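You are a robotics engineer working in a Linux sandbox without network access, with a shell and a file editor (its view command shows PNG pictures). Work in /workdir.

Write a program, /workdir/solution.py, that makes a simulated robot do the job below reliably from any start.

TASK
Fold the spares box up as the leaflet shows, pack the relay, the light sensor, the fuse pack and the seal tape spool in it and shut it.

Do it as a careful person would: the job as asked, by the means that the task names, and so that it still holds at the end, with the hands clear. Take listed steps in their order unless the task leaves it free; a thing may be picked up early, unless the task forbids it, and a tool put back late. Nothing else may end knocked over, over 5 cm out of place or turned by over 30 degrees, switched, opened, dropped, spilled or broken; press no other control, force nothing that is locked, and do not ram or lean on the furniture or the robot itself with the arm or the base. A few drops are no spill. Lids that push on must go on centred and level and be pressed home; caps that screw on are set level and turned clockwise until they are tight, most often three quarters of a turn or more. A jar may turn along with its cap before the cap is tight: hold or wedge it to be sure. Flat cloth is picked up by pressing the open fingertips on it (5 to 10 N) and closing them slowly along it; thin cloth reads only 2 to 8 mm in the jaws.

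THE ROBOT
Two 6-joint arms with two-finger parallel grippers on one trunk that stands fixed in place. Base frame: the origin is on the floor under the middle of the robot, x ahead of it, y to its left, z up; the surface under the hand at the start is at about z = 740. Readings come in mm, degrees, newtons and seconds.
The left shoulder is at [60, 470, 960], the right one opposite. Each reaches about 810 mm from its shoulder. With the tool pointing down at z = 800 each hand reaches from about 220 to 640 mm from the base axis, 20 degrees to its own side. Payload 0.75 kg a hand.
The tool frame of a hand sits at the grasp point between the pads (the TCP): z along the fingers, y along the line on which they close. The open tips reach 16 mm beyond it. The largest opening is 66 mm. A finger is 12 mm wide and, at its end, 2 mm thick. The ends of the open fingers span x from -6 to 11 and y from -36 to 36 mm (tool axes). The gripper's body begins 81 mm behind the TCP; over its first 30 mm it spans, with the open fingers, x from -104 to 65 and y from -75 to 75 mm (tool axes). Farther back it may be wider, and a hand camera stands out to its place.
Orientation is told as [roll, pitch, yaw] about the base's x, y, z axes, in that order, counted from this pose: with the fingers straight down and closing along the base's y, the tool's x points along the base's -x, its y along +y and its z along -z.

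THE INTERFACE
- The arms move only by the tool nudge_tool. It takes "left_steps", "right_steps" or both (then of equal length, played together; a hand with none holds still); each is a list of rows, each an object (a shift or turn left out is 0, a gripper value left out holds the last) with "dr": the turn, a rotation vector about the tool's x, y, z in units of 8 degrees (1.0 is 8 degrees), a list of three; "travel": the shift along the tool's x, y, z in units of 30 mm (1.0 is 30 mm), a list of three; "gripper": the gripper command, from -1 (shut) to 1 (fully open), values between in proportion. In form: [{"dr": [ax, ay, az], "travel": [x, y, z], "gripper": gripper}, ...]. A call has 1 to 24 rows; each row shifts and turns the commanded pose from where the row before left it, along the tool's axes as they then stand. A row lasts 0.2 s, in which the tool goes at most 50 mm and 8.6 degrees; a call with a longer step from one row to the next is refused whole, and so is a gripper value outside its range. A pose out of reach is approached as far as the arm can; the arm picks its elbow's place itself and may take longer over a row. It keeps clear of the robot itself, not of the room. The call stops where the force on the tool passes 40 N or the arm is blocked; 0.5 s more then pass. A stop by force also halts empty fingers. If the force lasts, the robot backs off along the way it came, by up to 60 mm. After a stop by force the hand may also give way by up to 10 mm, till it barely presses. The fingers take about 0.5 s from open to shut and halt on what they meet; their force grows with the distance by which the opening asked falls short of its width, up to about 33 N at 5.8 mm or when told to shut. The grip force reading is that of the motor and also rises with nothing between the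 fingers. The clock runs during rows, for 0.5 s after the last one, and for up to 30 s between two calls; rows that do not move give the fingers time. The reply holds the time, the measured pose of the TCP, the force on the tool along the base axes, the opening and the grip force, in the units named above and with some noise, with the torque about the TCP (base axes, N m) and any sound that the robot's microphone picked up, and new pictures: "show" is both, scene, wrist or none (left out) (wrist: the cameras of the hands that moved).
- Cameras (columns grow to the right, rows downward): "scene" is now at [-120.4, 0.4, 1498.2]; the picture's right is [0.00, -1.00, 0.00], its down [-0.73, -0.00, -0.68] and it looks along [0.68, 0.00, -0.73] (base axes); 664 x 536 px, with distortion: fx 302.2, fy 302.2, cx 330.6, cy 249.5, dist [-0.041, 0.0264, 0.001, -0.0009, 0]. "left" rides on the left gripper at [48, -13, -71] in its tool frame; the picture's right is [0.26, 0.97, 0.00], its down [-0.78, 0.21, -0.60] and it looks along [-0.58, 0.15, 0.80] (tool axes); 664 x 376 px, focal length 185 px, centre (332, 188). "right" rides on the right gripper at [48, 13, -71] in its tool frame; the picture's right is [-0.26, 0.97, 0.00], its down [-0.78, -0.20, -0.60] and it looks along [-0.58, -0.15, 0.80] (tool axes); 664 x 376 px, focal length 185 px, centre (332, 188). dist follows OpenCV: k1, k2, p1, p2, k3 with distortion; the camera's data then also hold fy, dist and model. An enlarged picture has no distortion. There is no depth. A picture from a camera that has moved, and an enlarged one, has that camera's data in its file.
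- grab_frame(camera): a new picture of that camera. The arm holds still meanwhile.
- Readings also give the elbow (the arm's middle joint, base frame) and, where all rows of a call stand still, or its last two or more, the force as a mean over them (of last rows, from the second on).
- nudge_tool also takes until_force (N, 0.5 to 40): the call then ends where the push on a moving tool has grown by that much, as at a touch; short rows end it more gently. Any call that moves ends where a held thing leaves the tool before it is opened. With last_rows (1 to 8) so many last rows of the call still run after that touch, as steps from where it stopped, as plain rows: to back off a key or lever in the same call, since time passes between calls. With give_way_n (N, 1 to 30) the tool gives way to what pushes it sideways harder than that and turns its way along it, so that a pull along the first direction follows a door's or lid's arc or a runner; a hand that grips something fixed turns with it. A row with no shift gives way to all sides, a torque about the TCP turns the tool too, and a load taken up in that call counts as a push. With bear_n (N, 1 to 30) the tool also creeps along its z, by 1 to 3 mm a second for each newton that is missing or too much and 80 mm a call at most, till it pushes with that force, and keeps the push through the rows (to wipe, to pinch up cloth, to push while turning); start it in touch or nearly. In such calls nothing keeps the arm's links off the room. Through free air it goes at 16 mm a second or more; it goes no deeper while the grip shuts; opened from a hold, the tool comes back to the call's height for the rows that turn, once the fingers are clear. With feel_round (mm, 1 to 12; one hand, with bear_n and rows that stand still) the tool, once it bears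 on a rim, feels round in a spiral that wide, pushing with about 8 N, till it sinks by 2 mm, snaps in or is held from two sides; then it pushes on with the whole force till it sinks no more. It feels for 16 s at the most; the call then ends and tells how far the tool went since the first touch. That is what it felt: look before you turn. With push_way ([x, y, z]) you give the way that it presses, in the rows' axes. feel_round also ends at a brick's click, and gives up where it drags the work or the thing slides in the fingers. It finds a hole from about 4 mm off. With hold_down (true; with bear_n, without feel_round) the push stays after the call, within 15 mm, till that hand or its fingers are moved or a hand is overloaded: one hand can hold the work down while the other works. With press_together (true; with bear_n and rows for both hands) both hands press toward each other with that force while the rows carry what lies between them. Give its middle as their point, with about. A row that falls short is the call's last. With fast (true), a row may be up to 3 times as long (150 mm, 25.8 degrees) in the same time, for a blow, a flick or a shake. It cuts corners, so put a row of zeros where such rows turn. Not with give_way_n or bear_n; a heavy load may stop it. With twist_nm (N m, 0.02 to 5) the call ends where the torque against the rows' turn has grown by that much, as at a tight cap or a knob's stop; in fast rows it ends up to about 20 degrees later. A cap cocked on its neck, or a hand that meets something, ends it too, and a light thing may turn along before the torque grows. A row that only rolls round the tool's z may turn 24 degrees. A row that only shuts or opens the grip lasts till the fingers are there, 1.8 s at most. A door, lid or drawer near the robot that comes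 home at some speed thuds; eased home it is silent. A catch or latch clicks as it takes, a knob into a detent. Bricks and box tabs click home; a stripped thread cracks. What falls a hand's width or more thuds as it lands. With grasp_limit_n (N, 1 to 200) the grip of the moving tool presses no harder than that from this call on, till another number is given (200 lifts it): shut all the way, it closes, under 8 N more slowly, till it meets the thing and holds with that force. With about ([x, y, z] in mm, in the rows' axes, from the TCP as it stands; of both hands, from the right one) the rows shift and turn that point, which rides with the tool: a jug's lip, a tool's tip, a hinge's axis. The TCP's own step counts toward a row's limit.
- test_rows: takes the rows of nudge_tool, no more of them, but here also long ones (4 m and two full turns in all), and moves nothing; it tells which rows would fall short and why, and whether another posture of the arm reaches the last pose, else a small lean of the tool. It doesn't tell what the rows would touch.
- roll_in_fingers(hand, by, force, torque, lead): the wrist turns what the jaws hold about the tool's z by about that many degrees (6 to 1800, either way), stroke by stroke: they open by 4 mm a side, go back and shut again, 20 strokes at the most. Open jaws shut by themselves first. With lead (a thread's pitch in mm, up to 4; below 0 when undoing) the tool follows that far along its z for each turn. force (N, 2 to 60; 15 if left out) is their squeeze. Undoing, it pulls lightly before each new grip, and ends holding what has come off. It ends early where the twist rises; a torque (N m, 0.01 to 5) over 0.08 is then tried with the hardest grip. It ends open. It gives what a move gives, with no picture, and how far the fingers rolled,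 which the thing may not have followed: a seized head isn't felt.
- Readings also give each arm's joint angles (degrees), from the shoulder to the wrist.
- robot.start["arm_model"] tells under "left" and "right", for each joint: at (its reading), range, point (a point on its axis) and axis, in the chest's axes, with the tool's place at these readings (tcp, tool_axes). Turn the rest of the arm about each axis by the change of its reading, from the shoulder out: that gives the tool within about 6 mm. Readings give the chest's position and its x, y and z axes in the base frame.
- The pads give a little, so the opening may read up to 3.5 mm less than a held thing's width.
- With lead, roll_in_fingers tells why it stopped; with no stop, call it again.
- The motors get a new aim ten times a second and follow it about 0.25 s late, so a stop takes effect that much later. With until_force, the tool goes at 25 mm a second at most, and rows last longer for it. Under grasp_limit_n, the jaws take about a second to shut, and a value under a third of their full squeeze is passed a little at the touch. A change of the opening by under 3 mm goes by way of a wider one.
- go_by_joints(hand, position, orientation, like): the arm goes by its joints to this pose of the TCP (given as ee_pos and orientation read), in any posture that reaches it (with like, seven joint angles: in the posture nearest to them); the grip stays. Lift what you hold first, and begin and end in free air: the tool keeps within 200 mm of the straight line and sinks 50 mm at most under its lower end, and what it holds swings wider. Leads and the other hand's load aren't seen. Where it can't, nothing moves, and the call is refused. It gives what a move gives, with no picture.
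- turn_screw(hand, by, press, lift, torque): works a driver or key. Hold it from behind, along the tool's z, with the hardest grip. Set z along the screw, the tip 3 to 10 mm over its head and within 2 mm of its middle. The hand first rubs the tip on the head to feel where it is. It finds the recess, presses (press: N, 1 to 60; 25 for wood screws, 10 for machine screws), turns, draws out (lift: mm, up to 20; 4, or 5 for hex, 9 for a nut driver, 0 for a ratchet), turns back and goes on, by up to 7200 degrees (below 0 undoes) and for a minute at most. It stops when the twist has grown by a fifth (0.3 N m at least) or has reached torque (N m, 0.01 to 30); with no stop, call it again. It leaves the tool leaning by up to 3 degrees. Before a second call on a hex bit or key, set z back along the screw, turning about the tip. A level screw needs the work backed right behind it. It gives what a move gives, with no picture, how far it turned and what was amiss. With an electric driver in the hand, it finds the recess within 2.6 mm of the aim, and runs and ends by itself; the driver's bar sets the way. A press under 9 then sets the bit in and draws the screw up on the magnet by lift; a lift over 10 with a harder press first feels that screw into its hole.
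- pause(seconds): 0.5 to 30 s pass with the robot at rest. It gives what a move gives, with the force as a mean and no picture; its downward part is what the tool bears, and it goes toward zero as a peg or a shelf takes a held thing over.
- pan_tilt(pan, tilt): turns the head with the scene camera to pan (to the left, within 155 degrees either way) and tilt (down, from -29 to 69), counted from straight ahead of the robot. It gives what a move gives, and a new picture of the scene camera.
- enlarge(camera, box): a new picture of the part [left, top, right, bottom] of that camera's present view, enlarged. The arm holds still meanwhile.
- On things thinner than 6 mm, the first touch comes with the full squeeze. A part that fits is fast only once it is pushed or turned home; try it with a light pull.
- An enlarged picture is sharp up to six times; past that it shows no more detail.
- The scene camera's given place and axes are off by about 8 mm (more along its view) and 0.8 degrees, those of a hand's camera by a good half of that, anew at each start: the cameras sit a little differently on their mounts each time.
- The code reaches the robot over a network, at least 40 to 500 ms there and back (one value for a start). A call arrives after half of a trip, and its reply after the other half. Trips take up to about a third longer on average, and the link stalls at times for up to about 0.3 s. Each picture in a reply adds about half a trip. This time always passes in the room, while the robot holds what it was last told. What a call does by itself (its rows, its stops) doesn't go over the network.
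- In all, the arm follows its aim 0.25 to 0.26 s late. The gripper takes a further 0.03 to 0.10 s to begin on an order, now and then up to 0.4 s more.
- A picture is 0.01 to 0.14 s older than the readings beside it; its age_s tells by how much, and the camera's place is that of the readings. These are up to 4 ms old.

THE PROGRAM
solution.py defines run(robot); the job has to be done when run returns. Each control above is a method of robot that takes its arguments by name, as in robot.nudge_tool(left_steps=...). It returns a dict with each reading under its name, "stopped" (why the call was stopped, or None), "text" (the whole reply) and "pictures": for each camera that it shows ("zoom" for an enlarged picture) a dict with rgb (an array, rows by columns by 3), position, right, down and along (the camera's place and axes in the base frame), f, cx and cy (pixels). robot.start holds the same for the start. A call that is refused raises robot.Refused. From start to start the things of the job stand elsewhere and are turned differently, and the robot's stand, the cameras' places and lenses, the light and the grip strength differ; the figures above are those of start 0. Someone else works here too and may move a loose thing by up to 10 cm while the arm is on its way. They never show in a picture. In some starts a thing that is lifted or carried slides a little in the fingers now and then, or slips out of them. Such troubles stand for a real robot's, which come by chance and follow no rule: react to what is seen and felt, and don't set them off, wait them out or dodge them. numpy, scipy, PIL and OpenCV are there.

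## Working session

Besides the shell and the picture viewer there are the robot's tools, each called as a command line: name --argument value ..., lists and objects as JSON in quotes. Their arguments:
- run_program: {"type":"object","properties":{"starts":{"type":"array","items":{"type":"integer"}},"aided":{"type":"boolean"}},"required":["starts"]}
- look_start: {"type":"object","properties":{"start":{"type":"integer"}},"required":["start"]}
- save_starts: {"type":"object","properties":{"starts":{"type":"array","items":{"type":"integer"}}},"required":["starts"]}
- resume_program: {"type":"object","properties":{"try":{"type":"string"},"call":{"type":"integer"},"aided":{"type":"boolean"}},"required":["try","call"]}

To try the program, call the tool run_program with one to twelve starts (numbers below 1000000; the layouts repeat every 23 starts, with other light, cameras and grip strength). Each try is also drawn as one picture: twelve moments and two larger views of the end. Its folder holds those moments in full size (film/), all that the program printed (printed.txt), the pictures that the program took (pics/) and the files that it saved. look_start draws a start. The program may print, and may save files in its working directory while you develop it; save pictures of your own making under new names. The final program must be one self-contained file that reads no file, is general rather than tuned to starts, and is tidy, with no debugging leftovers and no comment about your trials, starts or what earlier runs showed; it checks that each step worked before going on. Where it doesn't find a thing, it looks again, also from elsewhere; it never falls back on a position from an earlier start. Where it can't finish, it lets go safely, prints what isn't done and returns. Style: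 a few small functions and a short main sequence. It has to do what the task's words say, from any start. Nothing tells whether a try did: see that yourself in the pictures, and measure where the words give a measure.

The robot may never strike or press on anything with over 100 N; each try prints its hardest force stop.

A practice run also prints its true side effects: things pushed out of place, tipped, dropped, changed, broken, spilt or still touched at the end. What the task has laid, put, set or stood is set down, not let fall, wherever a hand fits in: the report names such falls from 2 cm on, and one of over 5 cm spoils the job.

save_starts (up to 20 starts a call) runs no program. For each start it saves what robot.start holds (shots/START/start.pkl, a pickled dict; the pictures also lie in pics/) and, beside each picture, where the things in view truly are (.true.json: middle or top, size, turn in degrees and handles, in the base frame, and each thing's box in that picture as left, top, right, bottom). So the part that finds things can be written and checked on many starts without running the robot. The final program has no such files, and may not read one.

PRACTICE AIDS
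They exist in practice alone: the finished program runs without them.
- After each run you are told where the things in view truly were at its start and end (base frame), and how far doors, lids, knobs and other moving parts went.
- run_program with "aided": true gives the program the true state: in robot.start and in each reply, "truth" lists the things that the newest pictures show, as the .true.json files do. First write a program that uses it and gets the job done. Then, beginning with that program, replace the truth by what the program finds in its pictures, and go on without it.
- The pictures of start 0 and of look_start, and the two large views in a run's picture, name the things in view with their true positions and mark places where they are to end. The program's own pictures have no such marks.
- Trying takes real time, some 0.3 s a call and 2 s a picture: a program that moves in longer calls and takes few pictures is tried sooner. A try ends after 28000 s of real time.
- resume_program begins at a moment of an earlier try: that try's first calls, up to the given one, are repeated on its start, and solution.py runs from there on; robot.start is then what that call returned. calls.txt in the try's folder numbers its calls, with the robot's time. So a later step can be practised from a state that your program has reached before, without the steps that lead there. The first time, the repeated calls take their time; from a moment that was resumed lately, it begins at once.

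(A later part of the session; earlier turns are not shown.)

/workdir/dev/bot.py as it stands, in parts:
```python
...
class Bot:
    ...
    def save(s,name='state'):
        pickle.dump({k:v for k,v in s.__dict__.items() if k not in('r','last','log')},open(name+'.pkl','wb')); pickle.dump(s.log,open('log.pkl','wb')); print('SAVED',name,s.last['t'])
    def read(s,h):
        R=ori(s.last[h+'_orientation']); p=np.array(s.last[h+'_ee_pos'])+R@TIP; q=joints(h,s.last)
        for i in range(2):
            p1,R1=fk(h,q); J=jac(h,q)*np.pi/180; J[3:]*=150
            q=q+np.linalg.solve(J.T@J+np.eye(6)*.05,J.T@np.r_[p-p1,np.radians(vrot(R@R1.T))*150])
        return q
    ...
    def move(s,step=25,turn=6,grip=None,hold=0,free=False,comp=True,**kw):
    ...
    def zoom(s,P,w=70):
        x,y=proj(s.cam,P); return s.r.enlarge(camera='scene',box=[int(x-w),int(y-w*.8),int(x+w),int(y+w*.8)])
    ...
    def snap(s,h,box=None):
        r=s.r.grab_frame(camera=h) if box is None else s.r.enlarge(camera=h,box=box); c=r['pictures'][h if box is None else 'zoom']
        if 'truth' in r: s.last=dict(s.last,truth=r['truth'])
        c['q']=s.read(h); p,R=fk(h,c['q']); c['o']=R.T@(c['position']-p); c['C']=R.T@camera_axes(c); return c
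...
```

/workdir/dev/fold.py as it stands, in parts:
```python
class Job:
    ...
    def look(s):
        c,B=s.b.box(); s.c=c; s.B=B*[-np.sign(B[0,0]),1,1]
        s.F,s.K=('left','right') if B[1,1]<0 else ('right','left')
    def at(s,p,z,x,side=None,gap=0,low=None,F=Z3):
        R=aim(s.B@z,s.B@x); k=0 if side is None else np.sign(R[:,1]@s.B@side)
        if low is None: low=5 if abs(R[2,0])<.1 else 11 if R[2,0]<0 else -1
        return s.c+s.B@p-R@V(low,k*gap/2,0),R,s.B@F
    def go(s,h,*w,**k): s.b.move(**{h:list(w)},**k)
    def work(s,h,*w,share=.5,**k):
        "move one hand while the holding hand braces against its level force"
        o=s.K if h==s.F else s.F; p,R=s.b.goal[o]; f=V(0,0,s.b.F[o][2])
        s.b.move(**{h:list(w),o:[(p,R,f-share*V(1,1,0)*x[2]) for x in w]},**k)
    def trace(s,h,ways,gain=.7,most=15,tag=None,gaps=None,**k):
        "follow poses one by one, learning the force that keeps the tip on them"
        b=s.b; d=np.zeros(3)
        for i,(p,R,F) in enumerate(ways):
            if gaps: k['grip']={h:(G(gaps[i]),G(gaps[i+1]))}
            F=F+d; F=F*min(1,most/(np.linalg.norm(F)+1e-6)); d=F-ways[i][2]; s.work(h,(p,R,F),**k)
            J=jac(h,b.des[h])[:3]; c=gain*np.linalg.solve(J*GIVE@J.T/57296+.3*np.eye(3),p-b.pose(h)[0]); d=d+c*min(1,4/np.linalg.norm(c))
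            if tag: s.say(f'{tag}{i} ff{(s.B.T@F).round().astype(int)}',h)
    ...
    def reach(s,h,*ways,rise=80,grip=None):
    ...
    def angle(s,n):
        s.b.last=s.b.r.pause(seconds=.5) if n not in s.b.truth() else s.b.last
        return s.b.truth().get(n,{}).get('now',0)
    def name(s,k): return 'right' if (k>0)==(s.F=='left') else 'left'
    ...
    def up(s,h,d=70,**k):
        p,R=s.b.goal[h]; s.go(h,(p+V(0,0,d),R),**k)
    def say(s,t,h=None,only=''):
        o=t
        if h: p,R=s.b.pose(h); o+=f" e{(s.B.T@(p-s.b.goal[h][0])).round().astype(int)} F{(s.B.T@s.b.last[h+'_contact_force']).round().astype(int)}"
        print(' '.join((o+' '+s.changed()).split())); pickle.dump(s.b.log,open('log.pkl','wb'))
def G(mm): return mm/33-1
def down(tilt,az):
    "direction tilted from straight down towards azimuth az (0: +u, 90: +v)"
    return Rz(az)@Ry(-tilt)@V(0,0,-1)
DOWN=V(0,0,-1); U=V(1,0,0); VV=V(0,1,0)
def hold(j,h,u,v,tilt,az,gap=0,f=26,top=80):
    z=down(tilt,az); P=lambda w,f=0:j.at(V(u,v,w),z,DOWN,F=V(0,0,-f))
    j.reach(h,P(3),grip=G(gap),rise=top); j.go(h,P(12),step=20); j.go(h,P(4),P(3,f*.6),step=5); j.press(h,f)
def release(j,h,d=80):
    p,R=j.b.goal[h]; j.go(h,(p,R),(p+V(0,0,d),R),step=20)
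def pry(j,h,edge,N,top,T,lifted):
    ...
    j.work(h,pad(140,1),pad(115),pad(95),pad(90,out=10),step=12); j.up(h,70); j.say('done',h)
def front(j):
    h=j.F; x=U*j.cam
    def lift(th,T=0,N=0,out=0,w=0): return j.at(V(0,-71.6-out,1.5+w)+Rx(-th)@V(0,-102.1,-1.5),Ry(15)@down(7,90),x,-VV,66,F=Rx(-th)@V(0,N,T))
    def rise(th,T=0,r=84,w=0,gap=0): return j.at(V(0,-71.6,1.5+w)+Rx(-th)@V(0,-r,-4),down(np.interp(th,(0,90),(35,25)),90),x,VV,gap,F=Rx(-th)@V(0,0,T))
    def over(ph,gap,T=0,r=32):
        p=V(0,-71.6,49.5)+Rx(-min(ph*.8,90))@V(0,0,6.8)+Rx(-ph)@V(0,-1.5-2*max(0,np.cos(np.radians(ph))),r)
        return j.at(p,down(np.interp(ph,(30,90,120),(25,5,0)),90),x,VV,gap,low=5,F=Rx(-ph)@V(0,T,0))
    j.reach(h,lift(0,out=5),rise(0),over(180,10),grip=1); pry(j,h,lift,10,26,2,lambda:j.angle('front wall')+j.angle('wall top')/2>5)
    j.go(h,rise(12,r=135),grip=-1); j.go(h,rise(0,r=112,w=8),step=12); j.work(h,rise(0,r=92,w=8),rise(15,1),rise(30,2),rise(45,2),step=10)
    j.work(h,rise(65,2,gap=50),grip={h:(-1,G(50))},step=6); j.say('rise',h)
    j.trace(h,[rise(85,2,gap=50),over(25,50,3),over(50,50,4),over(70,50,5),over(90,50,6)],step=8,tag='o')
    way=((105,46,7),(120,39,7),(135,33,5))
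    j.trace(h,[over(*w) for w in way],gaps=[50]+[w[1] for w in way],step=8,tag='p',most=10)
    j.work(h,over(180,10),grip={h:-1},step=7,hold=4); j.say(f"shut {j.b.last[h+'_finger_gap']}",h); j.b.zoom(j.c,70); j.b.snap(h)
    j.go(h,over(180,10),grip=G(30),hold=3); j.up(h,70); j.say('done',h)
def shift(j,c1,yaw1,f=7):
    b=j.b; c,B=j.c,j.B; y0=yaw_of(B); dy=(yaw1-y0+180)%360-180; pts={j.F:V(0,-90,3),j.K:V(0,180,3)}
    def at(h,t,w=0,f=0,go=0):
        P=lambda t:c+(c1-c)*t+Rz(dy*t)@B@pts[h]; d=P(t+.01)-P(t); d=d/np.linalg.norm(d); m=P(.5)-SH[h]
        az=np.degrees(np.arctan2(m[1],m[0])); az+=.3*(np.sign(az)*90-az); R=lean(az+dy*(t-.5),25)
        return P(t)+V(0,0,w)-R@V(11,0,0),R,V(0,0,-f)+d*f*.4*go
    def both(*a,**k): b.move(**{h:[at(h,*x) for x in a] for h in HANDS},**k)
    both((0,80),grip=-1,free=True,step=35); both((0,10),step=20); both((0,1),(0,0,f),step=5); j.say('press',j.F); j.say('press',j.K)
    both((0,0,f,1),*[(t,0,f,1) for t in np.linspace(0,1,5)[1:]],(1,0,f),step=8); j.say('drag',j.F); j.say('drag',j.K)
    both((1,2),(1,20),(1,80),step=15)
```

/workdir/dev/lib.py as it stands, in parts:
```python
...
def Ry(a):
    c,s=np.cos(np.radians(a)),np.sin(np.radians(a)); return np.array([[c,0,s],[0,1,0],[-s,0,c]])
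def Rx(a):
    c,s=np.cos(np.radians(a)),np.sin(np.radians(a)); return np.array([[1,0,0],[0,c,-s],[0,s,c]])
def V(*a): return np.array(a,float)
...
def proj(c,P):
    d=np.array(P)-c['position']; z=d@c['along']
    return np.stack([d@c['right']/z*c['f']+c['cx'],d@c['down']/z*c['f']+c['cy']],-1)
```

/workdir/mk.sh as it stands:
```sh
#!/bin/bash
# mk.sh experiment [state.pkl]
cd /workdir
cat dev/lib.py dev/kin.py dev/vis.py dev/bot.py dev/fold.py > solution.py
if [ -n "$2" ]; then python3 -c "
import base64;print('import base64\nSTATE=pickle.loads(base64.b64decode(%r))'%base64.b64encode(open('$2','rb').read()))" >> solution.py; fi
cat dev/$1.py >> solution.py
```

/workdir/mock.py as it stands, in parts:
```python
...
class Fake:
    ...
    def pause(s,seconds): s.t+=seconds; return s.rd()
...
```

```bash
cd /workdir; cat dev/vis.py dev/e14.py dev/e15.py dev/e16.py dev/e17.py mock.py mont.py; cat runs/037_start19/printed.txt; ls runs/037_start19 runs/037_start19/pics
```

```text
from scipy.optimize import least_squares
from scipy.ndimage import map_coordinates
HALF=[(0,-173.7),(31,-173.7),(32,-176.8),(63,-176.8),(64,-173.7),(81,-173.7),(83.7,-126.4),(83.7,-119.6),(87.5,-119.6),(90.5,-128.5),(122,-128.5),(132.5,-109.7),(132.5,-68.2),(134.6,-68.2),
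 (134.6,68.2),(132.5,68.2),(132.5,103.4),(122,123),(90.5,123),(87.5,119.6),(83,119.6),(83,126.4),(95,132),(109,148),(122,171),(122,229.7),(83,245),(83,252.7),(76.8,252.7),(65.7,291.7),(0,291.7)]
OUT=np.array(HALF+[(-u,v) for u,v in HALF[-2:0:-1]])
def edge_points(poly=OUT,gap=4):
    P=[];N=[];I=[]
    for i,(a,b) in enumerate(zip(poly,np.roll(poly,-1,0))):
        L=np.linalg.norm(b-a)
        if L<15 or (abs(a[0])<110 and abs(b[0])<110 and 125<a[1]<172) or (125<min(a[1],b[1])<170): continue
        t=(b-a)/L
        for s in np.arange(3,L-2.9,gap): P.append(np.r_[a+t*s,3]);N.append([t[1],-t[0],0]);I.append(i)
    return np.array(P),np.array(N),np.array(I)
def camera_axes(c): return np.stack([c['right'],c['down'],c['along']],1)
def fit_blank(c,R,t,reaches=(30,15,8,4,3),dbg=None):
    "R,t: box -> camera"
    rgb=c['rgb'].astype(np.float32); ch=cv2.GaussianBlur(rgb[...,0]-rgb[...,2],(0,0),.8); lum=rgb.mean(2); H,W=ch.shape
    P,N,I=edge_points()
    def pr(X,R,t):
        Y=X@R.T+t; z=np.maximum(Y[:,2:],1); return Y[:,:2]/z*c['f']+[c['cx'],c['cy']]
    for reach in reaches:
        a=pr(P,R,t); T=pr(P+np.cross(N,[0,0,1]),R,t)-a; n=np.stack([T[:,1],-T[:,0]],1); n/=np.linalg.norm(n,axis=1)[:,None]+1e-9
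        n*=np.sign(((pr(P+N,R,t)-a)*n).sum(1))[:,None]
        s=np.arange(-reach-2,reach+2.1,.5); X=a[:,None]+s[None,:,None]*n[:,None]
        pro=map_coordinates(ch,[X[...,1],X[...,0]],order=1,mode='nearest'); g=pro[:,:-4]-pro[:,4:]
        k=g[:,1:-1].argmax(1)+1; r=np.arange(len(P)); g0,g1,g2=g[r,k-1],g[r,k],g[r,k+1]
        off=s[k+2]+.5*np.clip(.5*(g0-g2)/np.minimum(g0-2*g1+g2,-1e-6),-1,1); E=a+off[:,None]*n
        o=E+n*7; out=map_coordinates(lum,[o[:,1],o[:,0]],order=1,mode='nearest'); i_=E-n*3; inn=map_coordinates(lum,[i_[:,1],i_[:,0]],order=1,mode='nearest')
        ok=(g1>12)&(out>inn*.8)&(E[:,0]>3)&(E[:,1]>3)&(E[:,0]<W-4)&(E[:,1]<H-4)
        if ok.sum()<30: return None
        f=lambda x:((pr(P[ok],Rot.from_rotvec(x[:3]/300).as_matrix()@R,t+x[3:])-E[ok])*n[ok]).sum(1)
        sol=least_squares(lambda x:np.r_[f(x),x*.02],np.zeros(6),loss='cauchy',f_scale=reach/6)
        x=sol.x; res=f(x); R=Rot.from_rotvec(x[:3]/300).as_matrix()@R; t=t+x[3:]
    if dbg is not None:
        dbg.update(I=I[ok],res=res,scale=np.abs(((pr(P+N,R,t)-pr(P,R,t))*n).sum(1))[ok],E=E[ok],a=pr(P,R,t),cov=np.linalg.inv(sol.jac.T@sol.jac))
    return R,t,int((np.abs(res)<1).sum()),int(ok.sum())
def run(robot):
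    b=Bot(robot,STATE); j=Job(b); release(j,j.K,20); hold(j,j.K,0,10,42,-90,top=20); j.say('held',j.K)
    side(j,1,10,30); j.look(); side(j,-1,8,42); b.zoom(j.c,90); b.save()
def park(j,h,e):
    j.go(h,j.at(V(0,e*190,170),down(25,-90*e),DOWN),free=True,step=35)
def run(robot):
    b=Bot(robot,STATE); j=Job(b)
    for s in (-1,1): release(j,j.K,20); hold(j,j.K,-32*s,35,38,-90,f=20,top=20); ear(j,s,-1); j.look()
    release(j,j.K); park(j,j.K,1)
    for s in (1,-1):
        if s<0: release(j,j.F,20)
        hold(j,j.F,-32*s,-22,35,90,f=20,top=80 if s>0 else 20); ear(j,s,1); j.look()
    b.zoom(j.c,90); b.save()
def run(robot):
    b=Bot(robot,STATE); j=Job(b); j.cam=1
    front(j)
    b.zoom(j.c,90); b.save()
def run(robot):
    b=Bot(robot,STATE); j=Job(b); h=j.F; x=U
    def A():
        T=b.truth(); return '/'.join(f"{T.get(n,{}).get('now',0):.0f}" for n in ('front wall','wall top','inner wall'))
    for n,(t,l0,l1,N,P) in enumerate(((10,15,15,8,14),(10,0,25,8,0),(10,-10,25,8,10))):
        def lift(th,T=0,N=0,out=0,w=0,l=l0): return j.at(V(0,-71.6-out,1.5+w)+Rx(-th)@V(0,-102.1,-1.5),Ry(l)@down(t,90),x,-VV,66,low=None if l0==l1 or th==0 else 5,F=Rx(-th)@V(0,N,T))
        if n==0: j.reach(h,lift(0,out=5),grip=1)
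        j.go(h,lift(0,w=10,out=6),step=20); j.go(h,lift(0,w=2,out=5),lift(0,-1,out=5),step=3); w=b.pose(h)[0][2]-b.goal[h][0][2]-.2
        o=f'{n} land {w:.1f}:'
        def rec():
            p,R=b.pose(h); e=j.B.T@(p-b.goal[h][0]); F=j.B.T@b.last[h+'_contact_force']; return f" ({e[0]:.0f},{e[1]:.0f},{e[2]:.1f} F{F[1]:.0f},{F[2]:.0f} {A()})"
        j.work(h,lift(0,out=4,w=w),lift(0,0,3,w=w),lift(0,0,N,w=w),step=2,hold=1); o+=rec()
        if P: j.work(h,lift(0,-P,N,w=w),hold=1); o+=rec()
        j.work(h,lift(5,.5,N),step=3); o+=rec()
        j.work(h,lift(6,.5,N,l=l1),step=3,turn=3); o+=rec()
        for th in (12,16,22,30): j.work(h,lift(th,2*th/30,N*(1-th/60),l=l1),step=3); o+=rec()
        j.work(h,lift(25,out=12,l=l1),step=5); print(o,A())
        j.go(h,lift(0,w=70,out=8),lift(0,w=70,out=-15),lift(0,-8,w=3,out=-15),lift(0,w=50,out=-15),lift(0,w=50,out=8),step=15)
import sys,pickle,numpy as np,builtins,os
src=open('solution.py').read(); exec(src)
GIVE=GIVE*0; lag=lambda *a:np.zeros(6); import copy; S0=copy.deepcopy(STATE); S0['cmd']={h:fk(h,S0['des'][h]) for h in HANDS}
if 'F' in S0: S0['F']={h:Z3 for h in HANDS}
def body(h,q,gap):
    p,R=fk(h,q); g=gap/2; P,_,_=frames(h,q)
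    S=[(5,s*(g+1),0,0) for s in(1,-1)]+[(x,s*(g+10),-51,10) for s in(1,-1) for x in(-8,14)]+[(0,y,-112,16) for y in(-59,-30,0,30,59)]+[(-83,0,-116,22),(-50,0,-135,15),(48,-13 if h=='left' else 13,-90,12),(0,0,-150,32),(0,0,-190,30)]
    S=np.array(S,float); C=p+S[:,:3]@R.T
    return np.r_[C,[P[3]+(P[2]-P[3])*t for t in(0,.2,.4)]],np.r_[S[:,3],35,30,30]
class Fake:
    class Refused(Exception): pass
    def __init__(s,box):
        s.boxp=box; s.cmd={h:STATE['cmd'][h] for h in HANDS}; s.q={h:STATE['des'][h] for h in HANDS}; s.gap={h:66 for h in HANDS}; s.t=0; s.lastw={}; s.start=s.rd()
    def rd(s):
        r=dict(t=s.t,stopped=None,text='t:',pictures={},truth=[dict(name='spares box',centre=[*s.boxp[:2],741],yaw=s.boxp[2],tilt=0)])
        for h in HANDS:
            q=s.q[h]+lag(h,s.q[h],0); p,R=fk(h,q); r.update({h+'_ee_pos':p-R@TIP,h+'_orientation':rpy(R),h+'_joint angles':np.insert(q*SG[h],2,0),h+'_contact_force':np.zeros(3),h+'_wrist_torque':np.zeros(3),h+'_finger_gap':s.gap[h],h+'_finger_force':0})
        return r
    def warn(s,k,t):
        import traceback; st=[f for f in traceback.extract_stack() if f.filename=='<string>' and f.name not in('go','move','reach','up','sync')][-1]
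        if s.lastw.get(k,(-9,))[0]<s.t-1.5: out('WARN',st.name,k,' '.join(str(t).replace('np.float64','').replace('np.int64','').split()),'|',src.split('\n')[st.lineno-1].strip()[:40])
        s.lastw[k]=(s.t,)
    def check(s):
        Bd={h:body(h,s.q[h],s.gap[h]) for h in HANDS}
        for h in HANDS:
            C,r=Bd[h]; q=s.q[h]
            if (C[2:,2]-r[2:]).min()<744: s.warn(h+' table',((C[2:,2]-r[2:]).min().round(),(C[2:,2]-r[2:]).argmin()+2))
            m=(C[:,2]-r<835)&(C[:,0]-r<210)
            if m.any(): s.warn(h+' platform',C[m][0])
            if (C[:,0]+r).max()>600: s.warn(h+' far',(C[:,0]+r).max().round())
            if abs(q[4])<8: s.warn(h+' singular',q)
        d=np.linalg.norm(Bd['left'][0][:,None]-Bd['right'][0],axis=2)-Bd['left'][1][:,None]-Bd['right'][1]
        if d.min()<8: s.warn('hands',(d.min().round(),np.unravel_index(d.argmin(),d.shape)))
    def nudge_tool(s,**k):
        rows={h:k[h+'_steps'] for h in HANDS if h+'_steps' in k}
        for i in range(len(next(iter(rows.values())))):
            for h in rows:
                w=rows[h][i]; p,R=s.cmd[h]; tr=V(*w.get('travel',(0,0,0)))*30; dr=V(*w.get('dr',(0,0,0)))*8
                if np.linalg.norm(tr)>50 or np.linalg.norm(dr)>8.6: s.warn('row',(tr,dr))
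                Q=R@rotv(dr); s.cmd[h]=(p-R@TIP+R@tr+Q@TIP,Q); q=ik(h,*s.cmd[h],s.q[h])
                if q is None: s.warn('reach',s.cmd[h][0])
                else: s.q[h]=q
                if 'gripper' in w: s.gap[h]=33*(w['gripper']+1)
            s.t+=.2; s.check()
        s.t+=1; return s.rd()
    def go_by_joints(s,hand,position,orientation,like):
        R=ori(orientation); s.cmd[hand]=(V(*position)+R@TIP,R); s.q[hand]=ik(hand,*s.cmd[hand],np.delete(like,2)*SG[hand]); s.t+=4; s.check(); return s.rd()
    def pause(s,seconds): s.t+=seconds; return s.rd()
out=print
for n in ('snap','zoom','save'): setattr(Bot,n,lambda *a,**k:None)
Job.angle=lambda s,n:90
for box in eval(sys.argv[1]) if len(sys.argv)>1 else [(421,35,173)]:
    builtins.print=lambda *a,**k:None
    STATE=copy.deepcopy(S0); f=Fake(box)
    try: run(f); out('ok',box,round(f.t))
    except Exception as e:
        import traceback; out('FAIL',box,repr(e),[(t.name,src.split('\n')[t.lineno-1].strip()[:70]) for t in traceback.extract_tb(e.__traceback__) if t.filename=='<string>' and t.name not in('go','move','up','solve','run')])
import sys,glob
from PIL import Image, ImageDraw
def mont(files,out,cols=3,w=664):
    ims=[Image.open(f).convert('RGB') for f in files]
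    ims=[i.resize((w,int(i.height*w/i.width)),Image.LANCZOS) for i in ims]
    rows=[ims[i:i+cols] for i in range(0,len(ims),cols)]
    H=sum(max(i.height for i in r) for r in rows)
    W=Image.new('RGB',(w*min(cols,len(ims)),H)); y=0;k=0
    for r in rows:
        for j,i in enumerate(r):
            W.paste(i,(j*w,y)); ImageDraw.Draw(W).text((j*w+3,y+3),files[k].split('/')[-1],fill=(255,255,0)); k+=1
        y+=max(i.height for i in r)
    W.save(out)
if __name__=='__main__':
    run=sorted(glob.glob('runs/*'))[-1] if sys.argv[1]=='last' else glob.glob('runs/'+sys.argv[1]+'*')[0]
    cols=int(sys.argv[2]); w=int(sys.argv[3])
    fs=[f for f in sorted(glob.glob(run+'/pics/*.png')) if '/000_' not in f]
    if len(sys.argv)>4: fs=eval('fs['+sys.argv[4]+']') if ':' in sys.argv[4] else [fs[int(i)] for i in sys.argv[4].split(',')]
    print(run,len(fs)); mont(fs,'pics/m.png',cols,w)
lift e[16 30 4] F[ 0 0 -1] box [412, 32] 177 lbe:99 lfe:97 ls:83 rbe:101 rfe:97 rs:92
off e[ 0 1 -1] F[-2 1 -1]
lift e[20 34 3] F[ 1 -1 -1] iw:14
off e[0 1 0] F[-3 2 -1]
lift e[21 32 0] F[ 0 -2 -3] fw:28 iw:29 wt:11
off e[1 0 0] F[-2 2 -1] box [412, 33] 177 fw:10 iw:16 wt:3
rise e[0 1 2] F[-1 -1 -3] fw:54 iw:26 wt:10
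o0 ff[0 2 0] e[1 1 2] F[ 2 -3 0] fw:74
o1 ff[-1 3 -2] e[ 2 2 -1] F[ 2 -2 1] fw:90 iw:25 wt:9
o2 ff[-1 2 -4] e[ 2 0 -1] F[ 3 -3 4] fw:91 iw:38 rfe:105 wt:18
o3 ff[-1 2 -5] e[ 2 -1 -4] F[ 3 -3 5] iw:41 wt:38
o4 ff[-2 0 -6] e[ 1 -2 -2] F[ 4 -2 5] iw:44 wt:52
p0 ff[ 0 -2 -7] e[ 1 -6 -8] F[2 0 5] fw:88 iw:48 lfe:91 ls:87 rfe:97 wt:75
p1 ff[ 0 -3 -4] e[ 0 -6 -3] F[4 0 4] fw:87 iw:49 lfe:89 ls:88 rfe:93 wt:82
p2 ff[-1 -1 -1] e[-2 -4 -1] F[-1 1 4] iw:47 ls:89 rfe:91 wt:88
  NOTE stopped in row 1 (left hand): the held thing left the tool; the commanded pose is now the measured one
Traceback (most recent call last):
  File "solution.py", line 357, in run
    front(j)
    ~~~~~^^^
  File "solution.py", line 340, in front
    j.trace(h,[over(*w) for w in way],gaps=[50]+[w[1] for w in way],step=8,tag='p',most=10); j.b.snap(h)
    ~~~~~~~^^^^^^^^^^^^^^^^^^^^^^^^^^^^^^^^^^^^^^^^^^^^^^^^^^^^^^^^^^^^^^^^^^^^^^^^^^^^^^^^
  File "solution.py", line 249, in trace
    F=F+d; F=F*min(1,most/(np.linalg.norm(F)+1e-6)); d=F-ways[i][2]; s.work(h,(p,R,F),**k)
                                                                     ~~~~~~^^^^^^^^^^^^^^^
  File "solution.py", line 243, in work
    s.b.move(**{h:list(w),o:[(p,R,f-share*V(1,1,0)*x[2]) for x in w]},**k)
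    ~~~~~~~~^^^^^^^^^^^^^^^^^^^^^^^^^^^^^^^^^^^^^^^^^^^^^^^^^^^^^^^^^^^^^^
  File "solution.py", line 154, in move
    raise Exception('stopped')
Exception: stopped
runs/037_start19:
calls.txt
film
film.png
log.pkl
printed.txt
solution.pyls: cannot access 'runs/037_start19/pics': No such file or directory
```

View /workdir/start0/pics/000_scene.png

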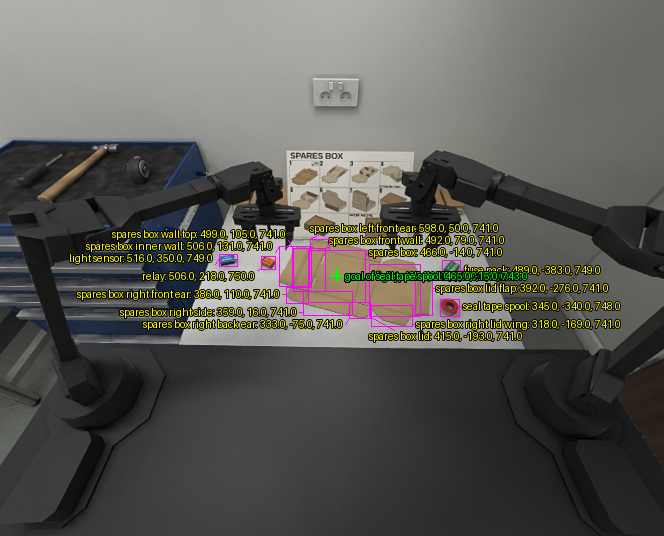

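```bash
cd /workdir; python3 - <<'E'
s=open('dev/fold.py').read()
a=s.index("def front(j):"); b=s.index("def shift(")
new='''def wall(j,h,u=86.6,v=0,w=26,f=0):
    return j.at(V(u,v,w),down(25,90 if h==j.F else -90),DOWN,low=5,F=V(0,0,-f))
def take_side(j,h,v=0):
    j.reach(h,wall(j,h,v=v),grip=G(44),rise=60); j.go(h,wall(j,h,v=v),step=12); j.go(h,wall(j,h,v=v),grip=-1,hold=3); j.say(f"took {j.b.last[h+'_finger_gap']}",h)
def rise(j,th,T=0,r=84,w=0,gap=0,u=0): return j.at(V(u,-71.6,1.5+w)+Rx(-th)@V(0,-r,-4),down(np.interp(th,(0,90),(35,25)),90),U,VV,gap,F=Rx(-th)@V(0,0,T))
def raise_front(j):
    h=j.F; k=j.K; take_side(j,k,-20); j.reach(h,rise(j,0,r=125,w=12,u=55),grip=-1,rise=60); j.go(h,rise(j,0,r=125,w=12,u=55),step=15)
    j.go(k,wall(j,k,v=-20,w=62),step=8); j.say('lifted',k); j.b.zoom(j.c,70)
    j.go(h,rise(j,0,r=86,w=12,u=55),step=8); j.b.move(**{h:[rise(j,18,1,u=55)],k:[wall(j,k,v=-20,f=6)]},step=5); j.say('down',k)
    j.b.move(**{h:[rise(j,32,3,u=55),rise(j,45,3,u=55)],k:[wall(j,k,v=-20,f=8)]*2},step=6,hold=4); j.say('bent',k); j.b.zoom(j.c,70)
    j.b.move(**{h:[rise(j,30,u=55),rise(j,15,u=55),rise(j,0,r=92,w=8,u=55)],k:[wall(j,k,v=-20,f=2)]*3},step=10); j.go(k,wall(j,k,v=-20),grip=G(40),hold=2); j.up(k,60); j.say('free',k)
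def front(j):
    h=j.F; x=U
    def over(ph,gap,T=0,r=32):
        p=V(0,-71.6,49.5)+Rx(-min(ph*.8,90))@V(0,0,6.8)+Rx(-ph)@V(0,-1.5-2*max(0,np.cos(np.radians(ph))),r)
        return j.at(p,down(np.interp(ph,(30,90,120),(25,5,0)),90),x,VV,gap,low=5,F=Rx(-ph)@V(0,T,0))
    j.go(h,rise(j,0,r=92,w=8),step=12); j.work(h,rise(j,15,1),rise(j,30,2),rise(j,45,2),step=10)
    j.work(h,rise(j,65,2,gap=50),grip={h:(-1,G(50))},step=6); j.say('rise',h)
    j.trace(h,[rise(j,85,2,gap=50),over(25,50,3),over(50,50,4),over(70,50,5),over(90,50,6)],step=8,tag='o')
    way=((105,46,7),(120,39,7),(135,33,5))
    j.trace(h,[over(*w) for w in way],gaps=[50]+[w[1] for w in way],step=8,tag='p',most=10)
    j.work(h,over(180,10),grip={h:-1},step=7,hold=4); j.say(f"shut {j.b.last[h+'_finger_gap']}",h); j.b.zoom(j.c,70); j.b.snap(h)
    j.go(h,over(180,10),grip=G(30),hold=3); j.up(h,70); j.say('done',h)
'''
open('dev/fold.py','w').write(s[:a]+new+s[b:])
E
cat > dev/e18.py <<'E'
def run(robot):
    b=Bot(robot,STATE); j=Job(b); release(j,j.K,70); raise_front(j); j.look(); hold(j,j.K,0,36,43,-90); b.save('raised')
    front(j); b.zoom(j.c,90); b.save()
E
./mk.sh e18 h.pkl; python3 mock.py "[(412,30,177)]"
```

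```text
ok (412, 30, 177) 67
```

resume_program --try "034_start19" --call 167 --aided true

```text
start 19: the program ran to its end; ended at 354 s after 36 calls; force stops 0; side effects: kit box is still touched; picture: runs/042_start19/film.png
truly, at the start (base frame, mm): spares box middle [421.0, 35.0, 741.0], turned 173.0 degrees; relay middle [395.0, 363.0, 750.0], turned -28.0 degrees; spares box inside top [421.0, 33.0, 743.0], turned 173.0 degrees; light sensor middle [548.0, 375.0, 749.0], turned -155.0 degrees; fuse pack middle [286.0, -350.0, 749.0], turned 38.0 degrees; seal tape spool middle [447.0, -420.0, 748.0], turned -107.0 degrees; spares box right front ear middle [323.0, 144.0, 741.0], turned to -0.0 degrees (shut 90.0, open 0.0); spares box wall top middle [436.0, 157.0, 741.0], turned to -0.0 degrees (shut 90.0, open 0.0); spares box inner wall middle [439.0, 184.0, 741.0], turned to 0.0 degrees (shut 90.0, open 0.0); spares box front wall middle [433.0, 130.0, 741.0], turned to -0.0 degrees (shut 90.0, open 0.0); spares box right side middle [311.0, 48.0, 741.0], turned to 0.0 degrees (shut 90.0, open 0.0); spares box left front ear middle [543.0, 118.0, 741.0], turned to -0.0 degrees (shut 90.0, open 0.0); spares box left side middle [531.0, 22.0, 741.0], turned to 0.0 degrees (shut 90.0, open 0.0); spares box right back ear middle [300.0, -47.0, 741.0], turned to 0.0 degrees (shut 90.0, open 0.0); spares box back wall middle [410.0, -60.0, 741.0], turned to -0.0 degrees (shut 90.0, open 0.0); spares box right lid wing middle [299.0, -141.0, 741.0], turned to 0.0 degrees (shut 90.0, open 0.0)
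truly, at the end (base frame, mm): spares box middle [415.0, 26.0, 741.0], turned 178.0 degrees; relay middle [395.0, 363.0, 750.0], turned -28.0 degrees; spares box inside top [415.0, 25.0, 743.0], turned 178.0 degrees; light sensor middle [548.0, 375.0, 749.0], turned -155.0 degrees; fuse pack middle [286.0, -350.0, 749.0], turned 38.0 degrees; seal tape spool middle [447.0, -420.0, 748.0], turned -107.0 degrees; spares box inner wall middle [418.0, 110.0, 802.0], turned to 32.6 degrees (shut 90.0, open 0.0); spares box back wall middle [411.0, -69.0, 741.0], turned to 0.2 degrees (shut 90.0, open 0.0); spares box left back ear middle [472.0, -40.0, 765.0], turned to 98.7 degrees (shut 90.0, open 0.0); spares box right back ear middle [352.0, -34.0, 765.0], turned to 100.7 degrees (shut 90.0, open 0.0); spares box wall top middle [419.0, 127.0, 782.0], turned to 51.3 degrees (shut 90.0, open 0.0); spares box front wall middle [418.0, 113.0, 760.0], turned to 50.9 degrees (shut 90.0, open 0.0); spares box left side middle [501.0, 23.0, 766.0], turned to 90.0 degrees (shut 90.0, open 0.0); spares box left front ear middle [475.0, 93.0, 766.0], turned to 89.2 degrees (shut 90.0, open 0.0); spares box right side middle [329.0, 30.0, 766.0], turned to 90.4 degrees (shut 90.0, open 0.0); spares box right front ear middle [361.0, 97.0, 765.0], turned to 89.3 degrees (shut 90.0, open 0.0)
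truly, parts that move: spares box right front ear turns from 90 (shut) to 0 (open) degrees: -0 at the start, -0 to 108.5 on the way, 89.3 at the end; spares box wall top turns from 90 (shut) to 0 (open) degrees: -0 at the start, -0.2 to 94.9 on the way, 51.3 at the end; spares box inner wall turns from 90 (shut) to 0 (open) degrees: 0 at the start, -0.1 to 64.9 on the way, 32.6 at the end; spares box front wall turns from 90 (shut) to 0 (open) degrees: -0 at the start, -0 to 91.3 on the way, 50.9 at the end; spares box right side turns from 90 (shut) to 0 (open) degrees: 0 at the start, 0 to 92 on the way, 90.4 at the end; spares box left front ear turns from 90 (shut) to 0 (open) degrees: -0 at the start, -0 to 98.9 on the way, 89.2 at the end; spares box left side turns from 90 (shut) to 0 (open) degrees: 0 at the start, 0 to 90 on the way, 90 at the end; spares box right back ear turns from 90 (shut) to 0 (open) degrees: 0 at the start, 0 to 100.7 on the way, 100.7 at the end
took 1.7 e[ 0 1 -1] F[0 1 3] box [412, 31] 177 lbe:99 lfe:97 ls:83 rbe:101 rfe:97 rs:90
lifted e[ 0 0 -1] F[ 0 0 -2] box [412, 32] 177 t10 rs:80
down e[-2 7 -2] F[ 1 9 17] box [414, 24] 177 fw:19 iw:8 rs:90 wt:9
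bent e[-3 5 -2] F[ 2 7 18] box [414, 26] 177 t1 fw:44 iw:9 rs:92 wt:10
free e[0 0 0] F[ 0 -1 -1] box [415, 26] 178 fw:15 rs:90
SAVED raised 333.5
rise e[-1 3 2] F[-1 -1 -3] fw:63 iw:7 wt:8
o0 ff[0 2 0] e[0 2 2] F[ 1 -3 0] fw:82 iw:6 wt:7
o1 ff[ 0 2 -2] e[ 1 -2 -1] F[ 1 -5 2] fw:91 iw:10 rfe:105 wt:12
o2 ff[-1 3 -4] e[ 0 -1 -3] F[ 3 -5 3] iw:13 lfe:98 rfe:108 wt:37
o3 ff[-1 2 -4] e[ 1 -1 -3] F[ 2 -4 4] lfe:99 wt:59
o4 ff[-1 1 -5] e[ 0 -3 0] F[ 5 -6 8] iw:33 lfe:98 ls:84 rfe:107 wt:60
p0 ff[ 0 -2 -7] e[ 0 -7 -8] F[ 3 -1 4] iw:45 lfe:94 ls:88 rfe:96 wt:80
p1 ff[ 0 -2 -4] e[-1 -6 -3] F[ 2 -1 4] fw:87 iw:44 lfe:89 ls:89 rfe:91 wt:88
p2 ff[-1 -1 -1] e[-2 -2 1] F[0 0 4] fw:88 lfe:90 ls:90 rfe:90 wt:91
shut 17.2 e[-3 2 10] F[0 0 2] fw:89 iw:65 wt:95
done e[ 0 0 -1] F[-1 1 -2] fw:51 iw:33 lfe:89 rfe:89 wt:51
SAVED state 353.5
```

```bash
cd /workdir; python3 mont.py last 3 560; cat runs/042_start19/calls.txt | tail -30 | cut -c1-150
```

```text
runs/042_start19 5
174 315.5 s nudge_tool
175 315.6 s enlarge
176 317.4 s nudge_tool
177 319.6 s nudge_tool
178 322.7 s nudge_tool
179 322.9 s enlarge
180 325.2 s nudge_tool
181 326.5 s nudge_tool
182 327.8 s nudge_tool
183 329.2 s nudge_tool
184 330.7 s nudge_tool
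185 332.4 s nudge_tool
186 333.5 s nudge_tool
187 335.1 s nudge_tool
188 337.4 s nudge_tool
189 338.5 s nudge_tool
190 339.9 s nudge_tool
191 341.4 s nudge_tool
192 342.5 s nudge_tool
193 343.6 s nudge_tool
194 344.6 s nudge_tool
195 346.2 s nudge_tool
196 347.2 s nudge_tool
197 348.1 s nudge_tool
198 350.1 s nudge_tool
199 350.3 s enlarge
200 350.5 s grab_frame
201 352.2 s nudge_tool
202 353.5 s nudge_tool
203 353.6 s enlarge
```

View /workdir/pics/m.png

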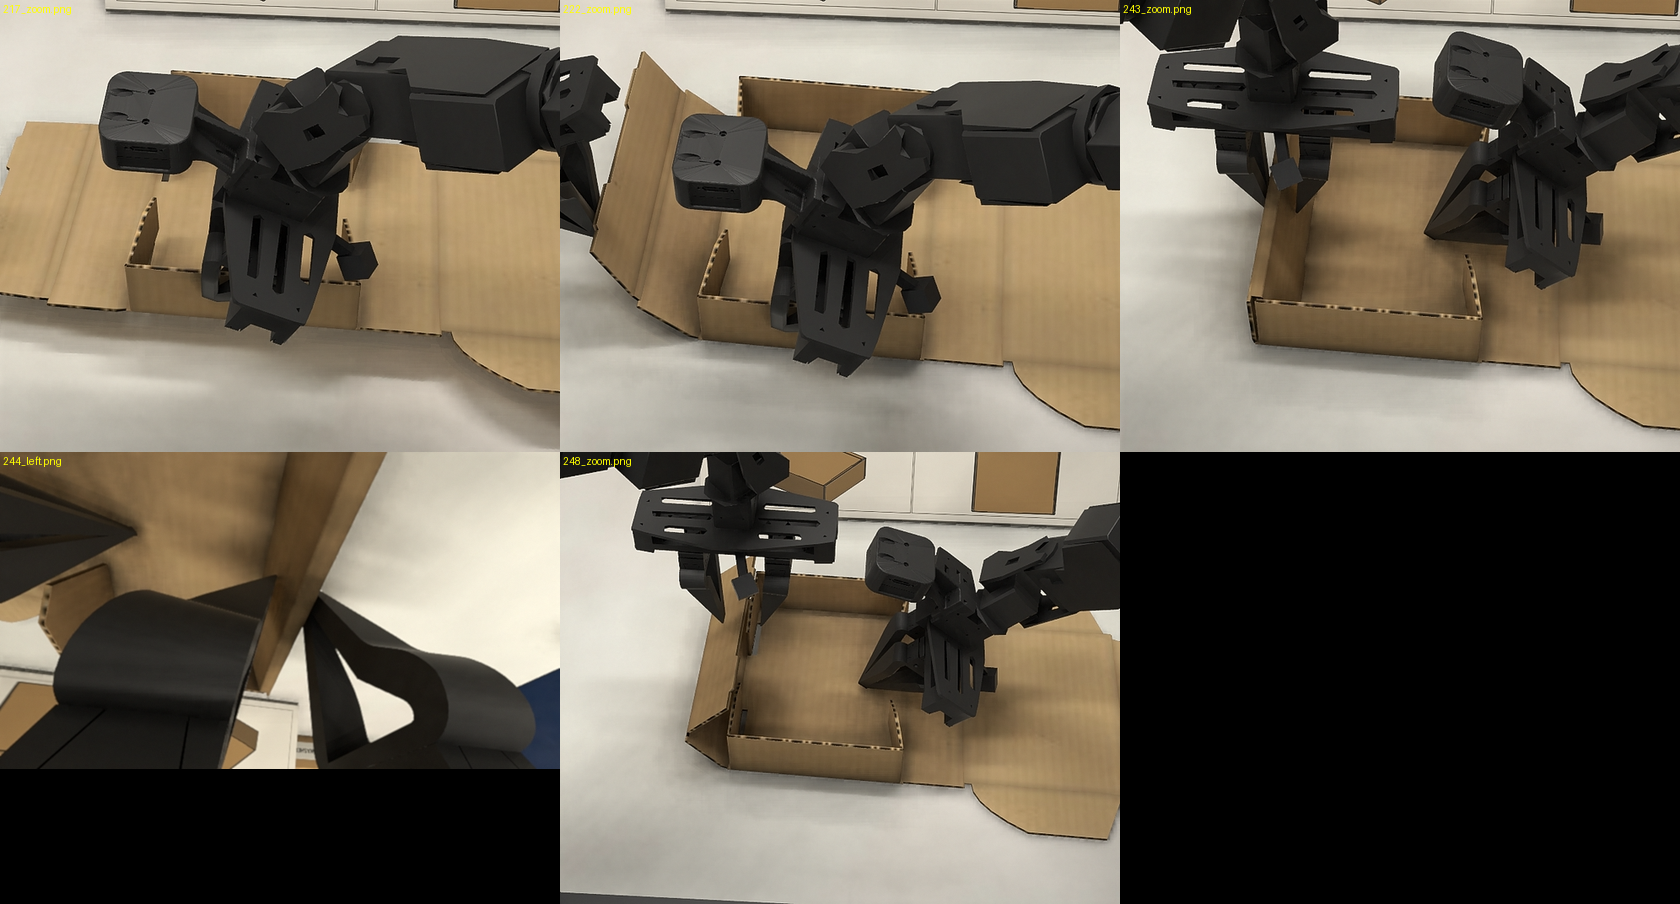

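```bash
cd /workdir; cp runs/042_start19/raised.pkl .; cat > dev/e19.py <<'E'
def run(robot):
    b=Bot(robot,STATE); j=Job(b); h=j.F; x=U
    def over(ph,gap,T=0,r=32):
        p=V(0,-71.6,49.5)+Rx(-min(ph*.8,90))@V(0,0,6.8)+Rx(-ph)@V(0,-1.5-2*max(0,np.cos(np.radians(ph))),r)
        return j.at(p,down(np.interp(ph,(30,90,120),(25,5,0)),90),x,VV,gap,low=5,F=Rx(-ph)@V(0,T,0))
    j.go(h,rise(j,0,r=92,w=8),step=12); j.work(h,rise(j,15,1),rise(j,30,2),rise(j,45,2),step=10)
    j.work(h,rise(j,65,2,gap=50),grip={h:(-1,G(50))},step=6)
    j.trace(h,[rise(j,85,2,gap=50),over(25,50,3),over(50,50,4),over(70,50,5),over(90,50,6)],step=8)
    way=((105,46,7),(120,39,7),(135,33,5))
    j.trace(h,[over(*w) for w in way],gaps=[50]+[w[1] for w in way],step=8,most=10); b.save('rolled')
    P=lambda w,f=0,v=-68.2:j.at(V(0,v,w),DOWN,U,low=5,F=V(0,0,-f))
    def look(t):
        j.say(f"{t} gap {b.last[h+'_finger_gap']} {b.last[h+'_finger_force']}",h); k=b.snap(j.K); x,y=proj(k,j.c+j.B@V(45,-60,10)); b.snap(j.K,[int(x-50),int(y-40),int(x+50),int(y+40)])
    j.work(h,P(14,3,-62),step=5); look('deep')
    j.work(h,P(10,6),grip={h:-1},step=5,hold=4); look('shut')
    j.work(h,P(10,-8),hold=3); look('pull')
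    j.work(h,P(10,15),hold=3); look('push')
    j.go(h,P(10),grip=G(30),hold=3); j.up(h,70); j.say('done',h); b.zoom(j.c,60); b.save()
E
./mk.sh e19 raised.pkl; python3 mock.py "[(412,30,177)]"
```

```text
FAIL (412, 30, 177) TypeError("'NoneType' object is not subscriptable") [('look', 'j.say(f"{t} gap {b.last[h+\'_finger_gap\']} {b.last[h+\'_finger_force\']}"'), ('proj', "d=np.array(P)-c['position']; z=d@c['along']")]
```

resume_program --try "042_start19" --call 186 --aided true

```text
start 19: the program ran to its end; ended at 360 s after 26 calls; force stops 0; side effects: kit box is still touched; picture: runs/043_start19/film.png
truly, at the start (base frame, mm): spares box middle [421.0, 35.0, 741.0], turned 173.0 degrees; relay middle [395.0, 363.0, 750.0], turned -28.0 degrees; spares box inside top [421.0, 33.0, 743.0], turned 173.0 degrees; light sensor middle [548.0, 375.0, 749.0], turned -155.0 degrees; fuse pack middle [286.0, -350.0, 749.0], turned 38.0 degrees; seal tape spool middle [447.0, -420.0, 748.0], turned -107.0 degrees; spares box right front ear middle [323.0, 144.0, 741.0], turned to -0.0 degrees (shut 90.0, open 0.0); spares box wall top middle [436.0, 157.0, 741.0], turned to -0.0 degrees (shut 90.0, open 0.0); spares box inner wall middle [439.0, 184.0, 741.0], turned to 0.0 degrees (shut 90.0, open 0.0); spares box front wall middle [433.0, 130.0, 741.0], turned to -0.0 degrees (shut 90.0, open 0.0); spares box right side middle [311.0, 48.0, 741.0], turned to 0.0 degrees (shut 90.0, open 0.0); spares box left front ear middle [543.0, 118.0, 741.0], turned to -0.0 degrees (shut 90.0, open 0.0); spares box left side middle [531.0, 22.0, 741.0], turned to 0.0 degrees (shut 90.0, open 0.0); spares box right back ear middle [300.0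, -47.0, 741.0], turned to 0.0 degrees (shut 90.0, open 0.0); spares box back wall middle [410.0, -60.0, 741.0], turned to -0.0 degrees (shut 90.0, open 0.0); spares box right lid wing middle [299.0, -141.0, 741.0], turned to 0.0 degrees (shut 90.0, open 0.0)
truly, at the end (base frame, mm): spares box middle [415.0, 27.0, 741.0], turned 178.0 degrees; relay middle [395.0, 363.0, 750.0], turned -28.0 degrees; spares box inside top [415.0, 25.0, 743.0], turned 178.0 degrees; light sensor middle [548.0, 375.0, 749.0], turned -155.0 degrees; fuse pack middle [286.0, -350.0, 749.0], turned 38.0 degrees; seal tape spool middle [447.0, -420.0, 748.0], turned -107.0 degrees; spares box wall top middle [418.0, 95.0, 791.0], turned to 69.6 degrees (shut 90.0, open 0.0); spares box back wall middle [411.0, -69.0, 742.0], turned to 0.4 degrees (shut 90.0, open 0.0); spares box left back ear middle [473.0, -40.0, 765.0], turned to 98.7 degrees (shut 90.0, open 0.0); spares box right back ear middle [353.0, -34.0, 765.0], turned to 100.7 degrees (shut 90.0, open 0.0); spares box inner wall middle [418.0, 91.0, 768.0], turned to 108.6 degrees (shut 90.0, open 0.0); spares box front wall middle [418.0, 99.0, 766.0], turned to 89.8 degrees (shut 90.0, open 0.0); spares box left front ear middle [476.0, 93.0, 766.0], turned to 89.6 degrees (shut 90.0, open 0.0); spares box left side middle [502.0, 23.0, 766.0], turned to 90.0 degrees (shut 90.0, open 0.0); spares box right front ear middle [361.0, 98.0, 765.0], turned to 89.6 degrees (shut 90.0, open 0.0); spares box right side middle [329.0, 31.0, 766.0], turned to 90.4 degrees (shut 90.0, open 0.0)
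truly, parts that move: spares box right front ear turns from 90 (shut) to 0 (open) degrees: -0 at the start, -0 to 108.9 on the way, 89.6 at the end; spares box wall top turns from 90 (shut) to 0 (open) degrees: -0 at the start, -0.2 to 97.1 on the way, 69.6 at the end; spares box inner wall turns from 90 (shut) to 0 (open) degrees: 0 at the start, -0.1 to 110.6 on the way, 108.6 at the end; spares box front wall turns from 90 (shut) to 0 (open) degrees: -0 at the start, -0 to 91.3 on the way, 89.8 at the end; spares box right side turns from 90 (shut) to 0 (open) degrees: 0 at the start, 0 to 92 on the way, 90.4 at the end; spares box left front ear turns from 90 (shut) to 0 (open) degrees: -0 at the start, -0 to 98.9 on the way, 89.6 at the end; spares box left side turns from 90 (shut) to 0 (open) degrees: 0 at the start, 0 to 90 on the way, 90 at the end; spares box right back ear turns from 90 (shut) to 0 (open) degrees: 0 at the start, 0 to 100.7 on the way, 100.7 at the end
SAVED rolled 347.4
deep gap 33.2 1.3 e[ 1 2 -2] F[0 3 2] box [415, 27] 178 fw:88 iw:53 lbe:99 lfe:90 ls:90 rbe:101 rfe:90 rs:90 wt:97
shut gap 8.2 29.2 e[ 0 -2 1] F[-2 0 7] fw:90 iw:110 wt:70
pull gap 8.2 28.8 e[ 0 -2 1] F[-1 0 -8]
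push gap 8.2 29.4 e[ 0 -2 1] F[ 0 -1 16]
done e[-1 -1 1] F[ 0 0 -2] iw:109
SAVED state 359.5
```

```bash
cd /workdir; python3 mont.py last 3 520 1,3,8; cp runs/043_start19/state.pkl locked.pkl; tail -3 runs/043_start19/calls.txt
```

```text
runs/043_start19 3
210 358.2 s nudge_tool
211 359.5 s nudge_tool
212 359.8 s enlarge
```

View /workdir/pics/m.png

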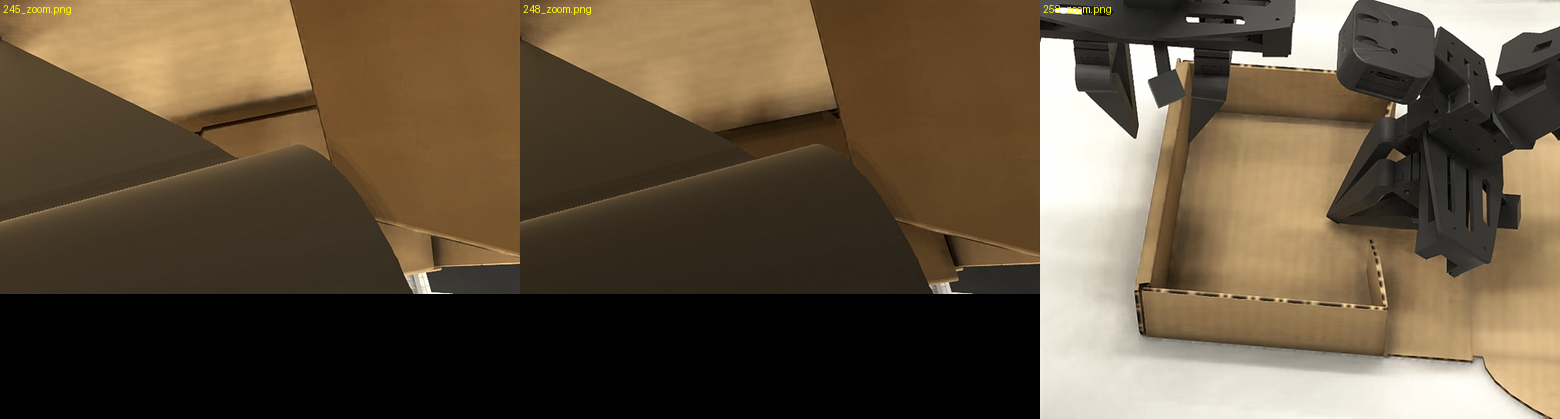

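```bash
cd /workdir; cat >> dev/fold.py <<'E'
def crease(j,h,name,o,out_,along,width,top=160,be=12,ga=30,N=11,wait=8):
    "o: point on the hinge; out_: way from the hinge to the edge; along: way the fingers lean"
    M=np.stack([out_,along,V(0,0,1)],1); z=M@(Ry(be)@down(ga,90)); R=width-10
    def pad(th,T=0,N=0,out=0,w=0,r=width,deep=0):
        p=V(out,0,1.5+w)+Ry(-th)@V(r,0,-1.5)+deep*V(-np.sin(np.radians(be)),0,-1)
        return j.at(o+M@p,z,-along,out_,66,F=M@(Ry(-th)@V(-N,0,T)))
    j.reach(h,pad(0,out=5),pad(top),grip=1); pry(j,h,pad,N,20,5,lambda:j.angle(name)>1.5); j.go(h,pad(0,out=5,w=1.5),step=5)
    j.work(h,pad(0,-1,out=4),pad(0,-1,5,out=-1),pad(12,3,7,deep=3),pad(24,5,7,deep=4),pad(36,5,4,deep=6),step=4); j.say('second',h)
    way=[pad(55,4,2,deep=10)]+[pad(a,4+max(0,a-120)/9,r=R) for a in (75,95,115,130,142,152,160) if a<top]+[pad(top,4+max(0,top-120)/9,r=R)]*2
    j.trace(h,way,step=6)
    j.b.last=j.b.r.pause(seconds=wait); j.say('flat',h)
    j.work(h,*[pad(top-d,T,r=R) for d,T in ((15,4),(40,2),(60,0))],pad(top/2-5,out=8),step=12); j.up(h,70); j.say('done',h)
E
cat > dev/e20.py <<'E'
def run(robot):
    b=Bot(robot,STATE); j=Job(b); h=j.F
    P=lambda w,f=0:j.at(V(0,-66,w),down(10,90),DOWN,F=V(0,0,-f))
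    j.reach(h,P(53),grip=-1,rise=30); j.go(h,P(56),step=10)
    for f in (5,12,20): j.go(h,P(52,f),hold=2); j.say('top',h)
    b.last=robot.pause(seconds=5); release(j,h,60); j.say('off'); b.save('home')
    release(j,j.K,110); j.go(j.K,j.at(V(0,290,170),down(25,-90),DOWN),free=True,step=35)
    j.go(h,j.at(V(0,100,130),down(45,90),DOWN),step=30); hold(j,h,0,150,45,90,top=60); j.look(); b.save('lidheld')
    for s in (1,-1): crease(j,j.K,j.name(s)+' lid wing',V(82*s,205,0),U*s,-VV,40,ga=35,top=155); j.look()
    b.zoom(j.c+j.B@V(0,100,0),90); b.save()
E
./mk.sh e20 locked.pkl; python3 mock.py "[(415,27,178)]"
```

```text
WARN run hands ((7.0), ((11), (11))) | for f in (5,12,20): j.go(h,P(52,f),hold=
WARN release hands ((7.0), ((11), (11))) | p,R=j.b.goal[h]; j.go(h,(p,R),(p+V(0,0,d
WARN release hands ((0.0), ((11), (11))) | p,R=j.b.goal[h]; j.go(h,(p,R),(p+V(0,0,d
FAIL (415, 27, 178) Exception('left joint limit [-51.5  68.4  43.5 -43.6  43.2  68.4] [ 411.  -135.6  751.8]') [('hold', 'j.reach(h,P(3),grip=G(gap),rise=top); j.go(h,P(12),step=20); j.go(h,P(')]
```

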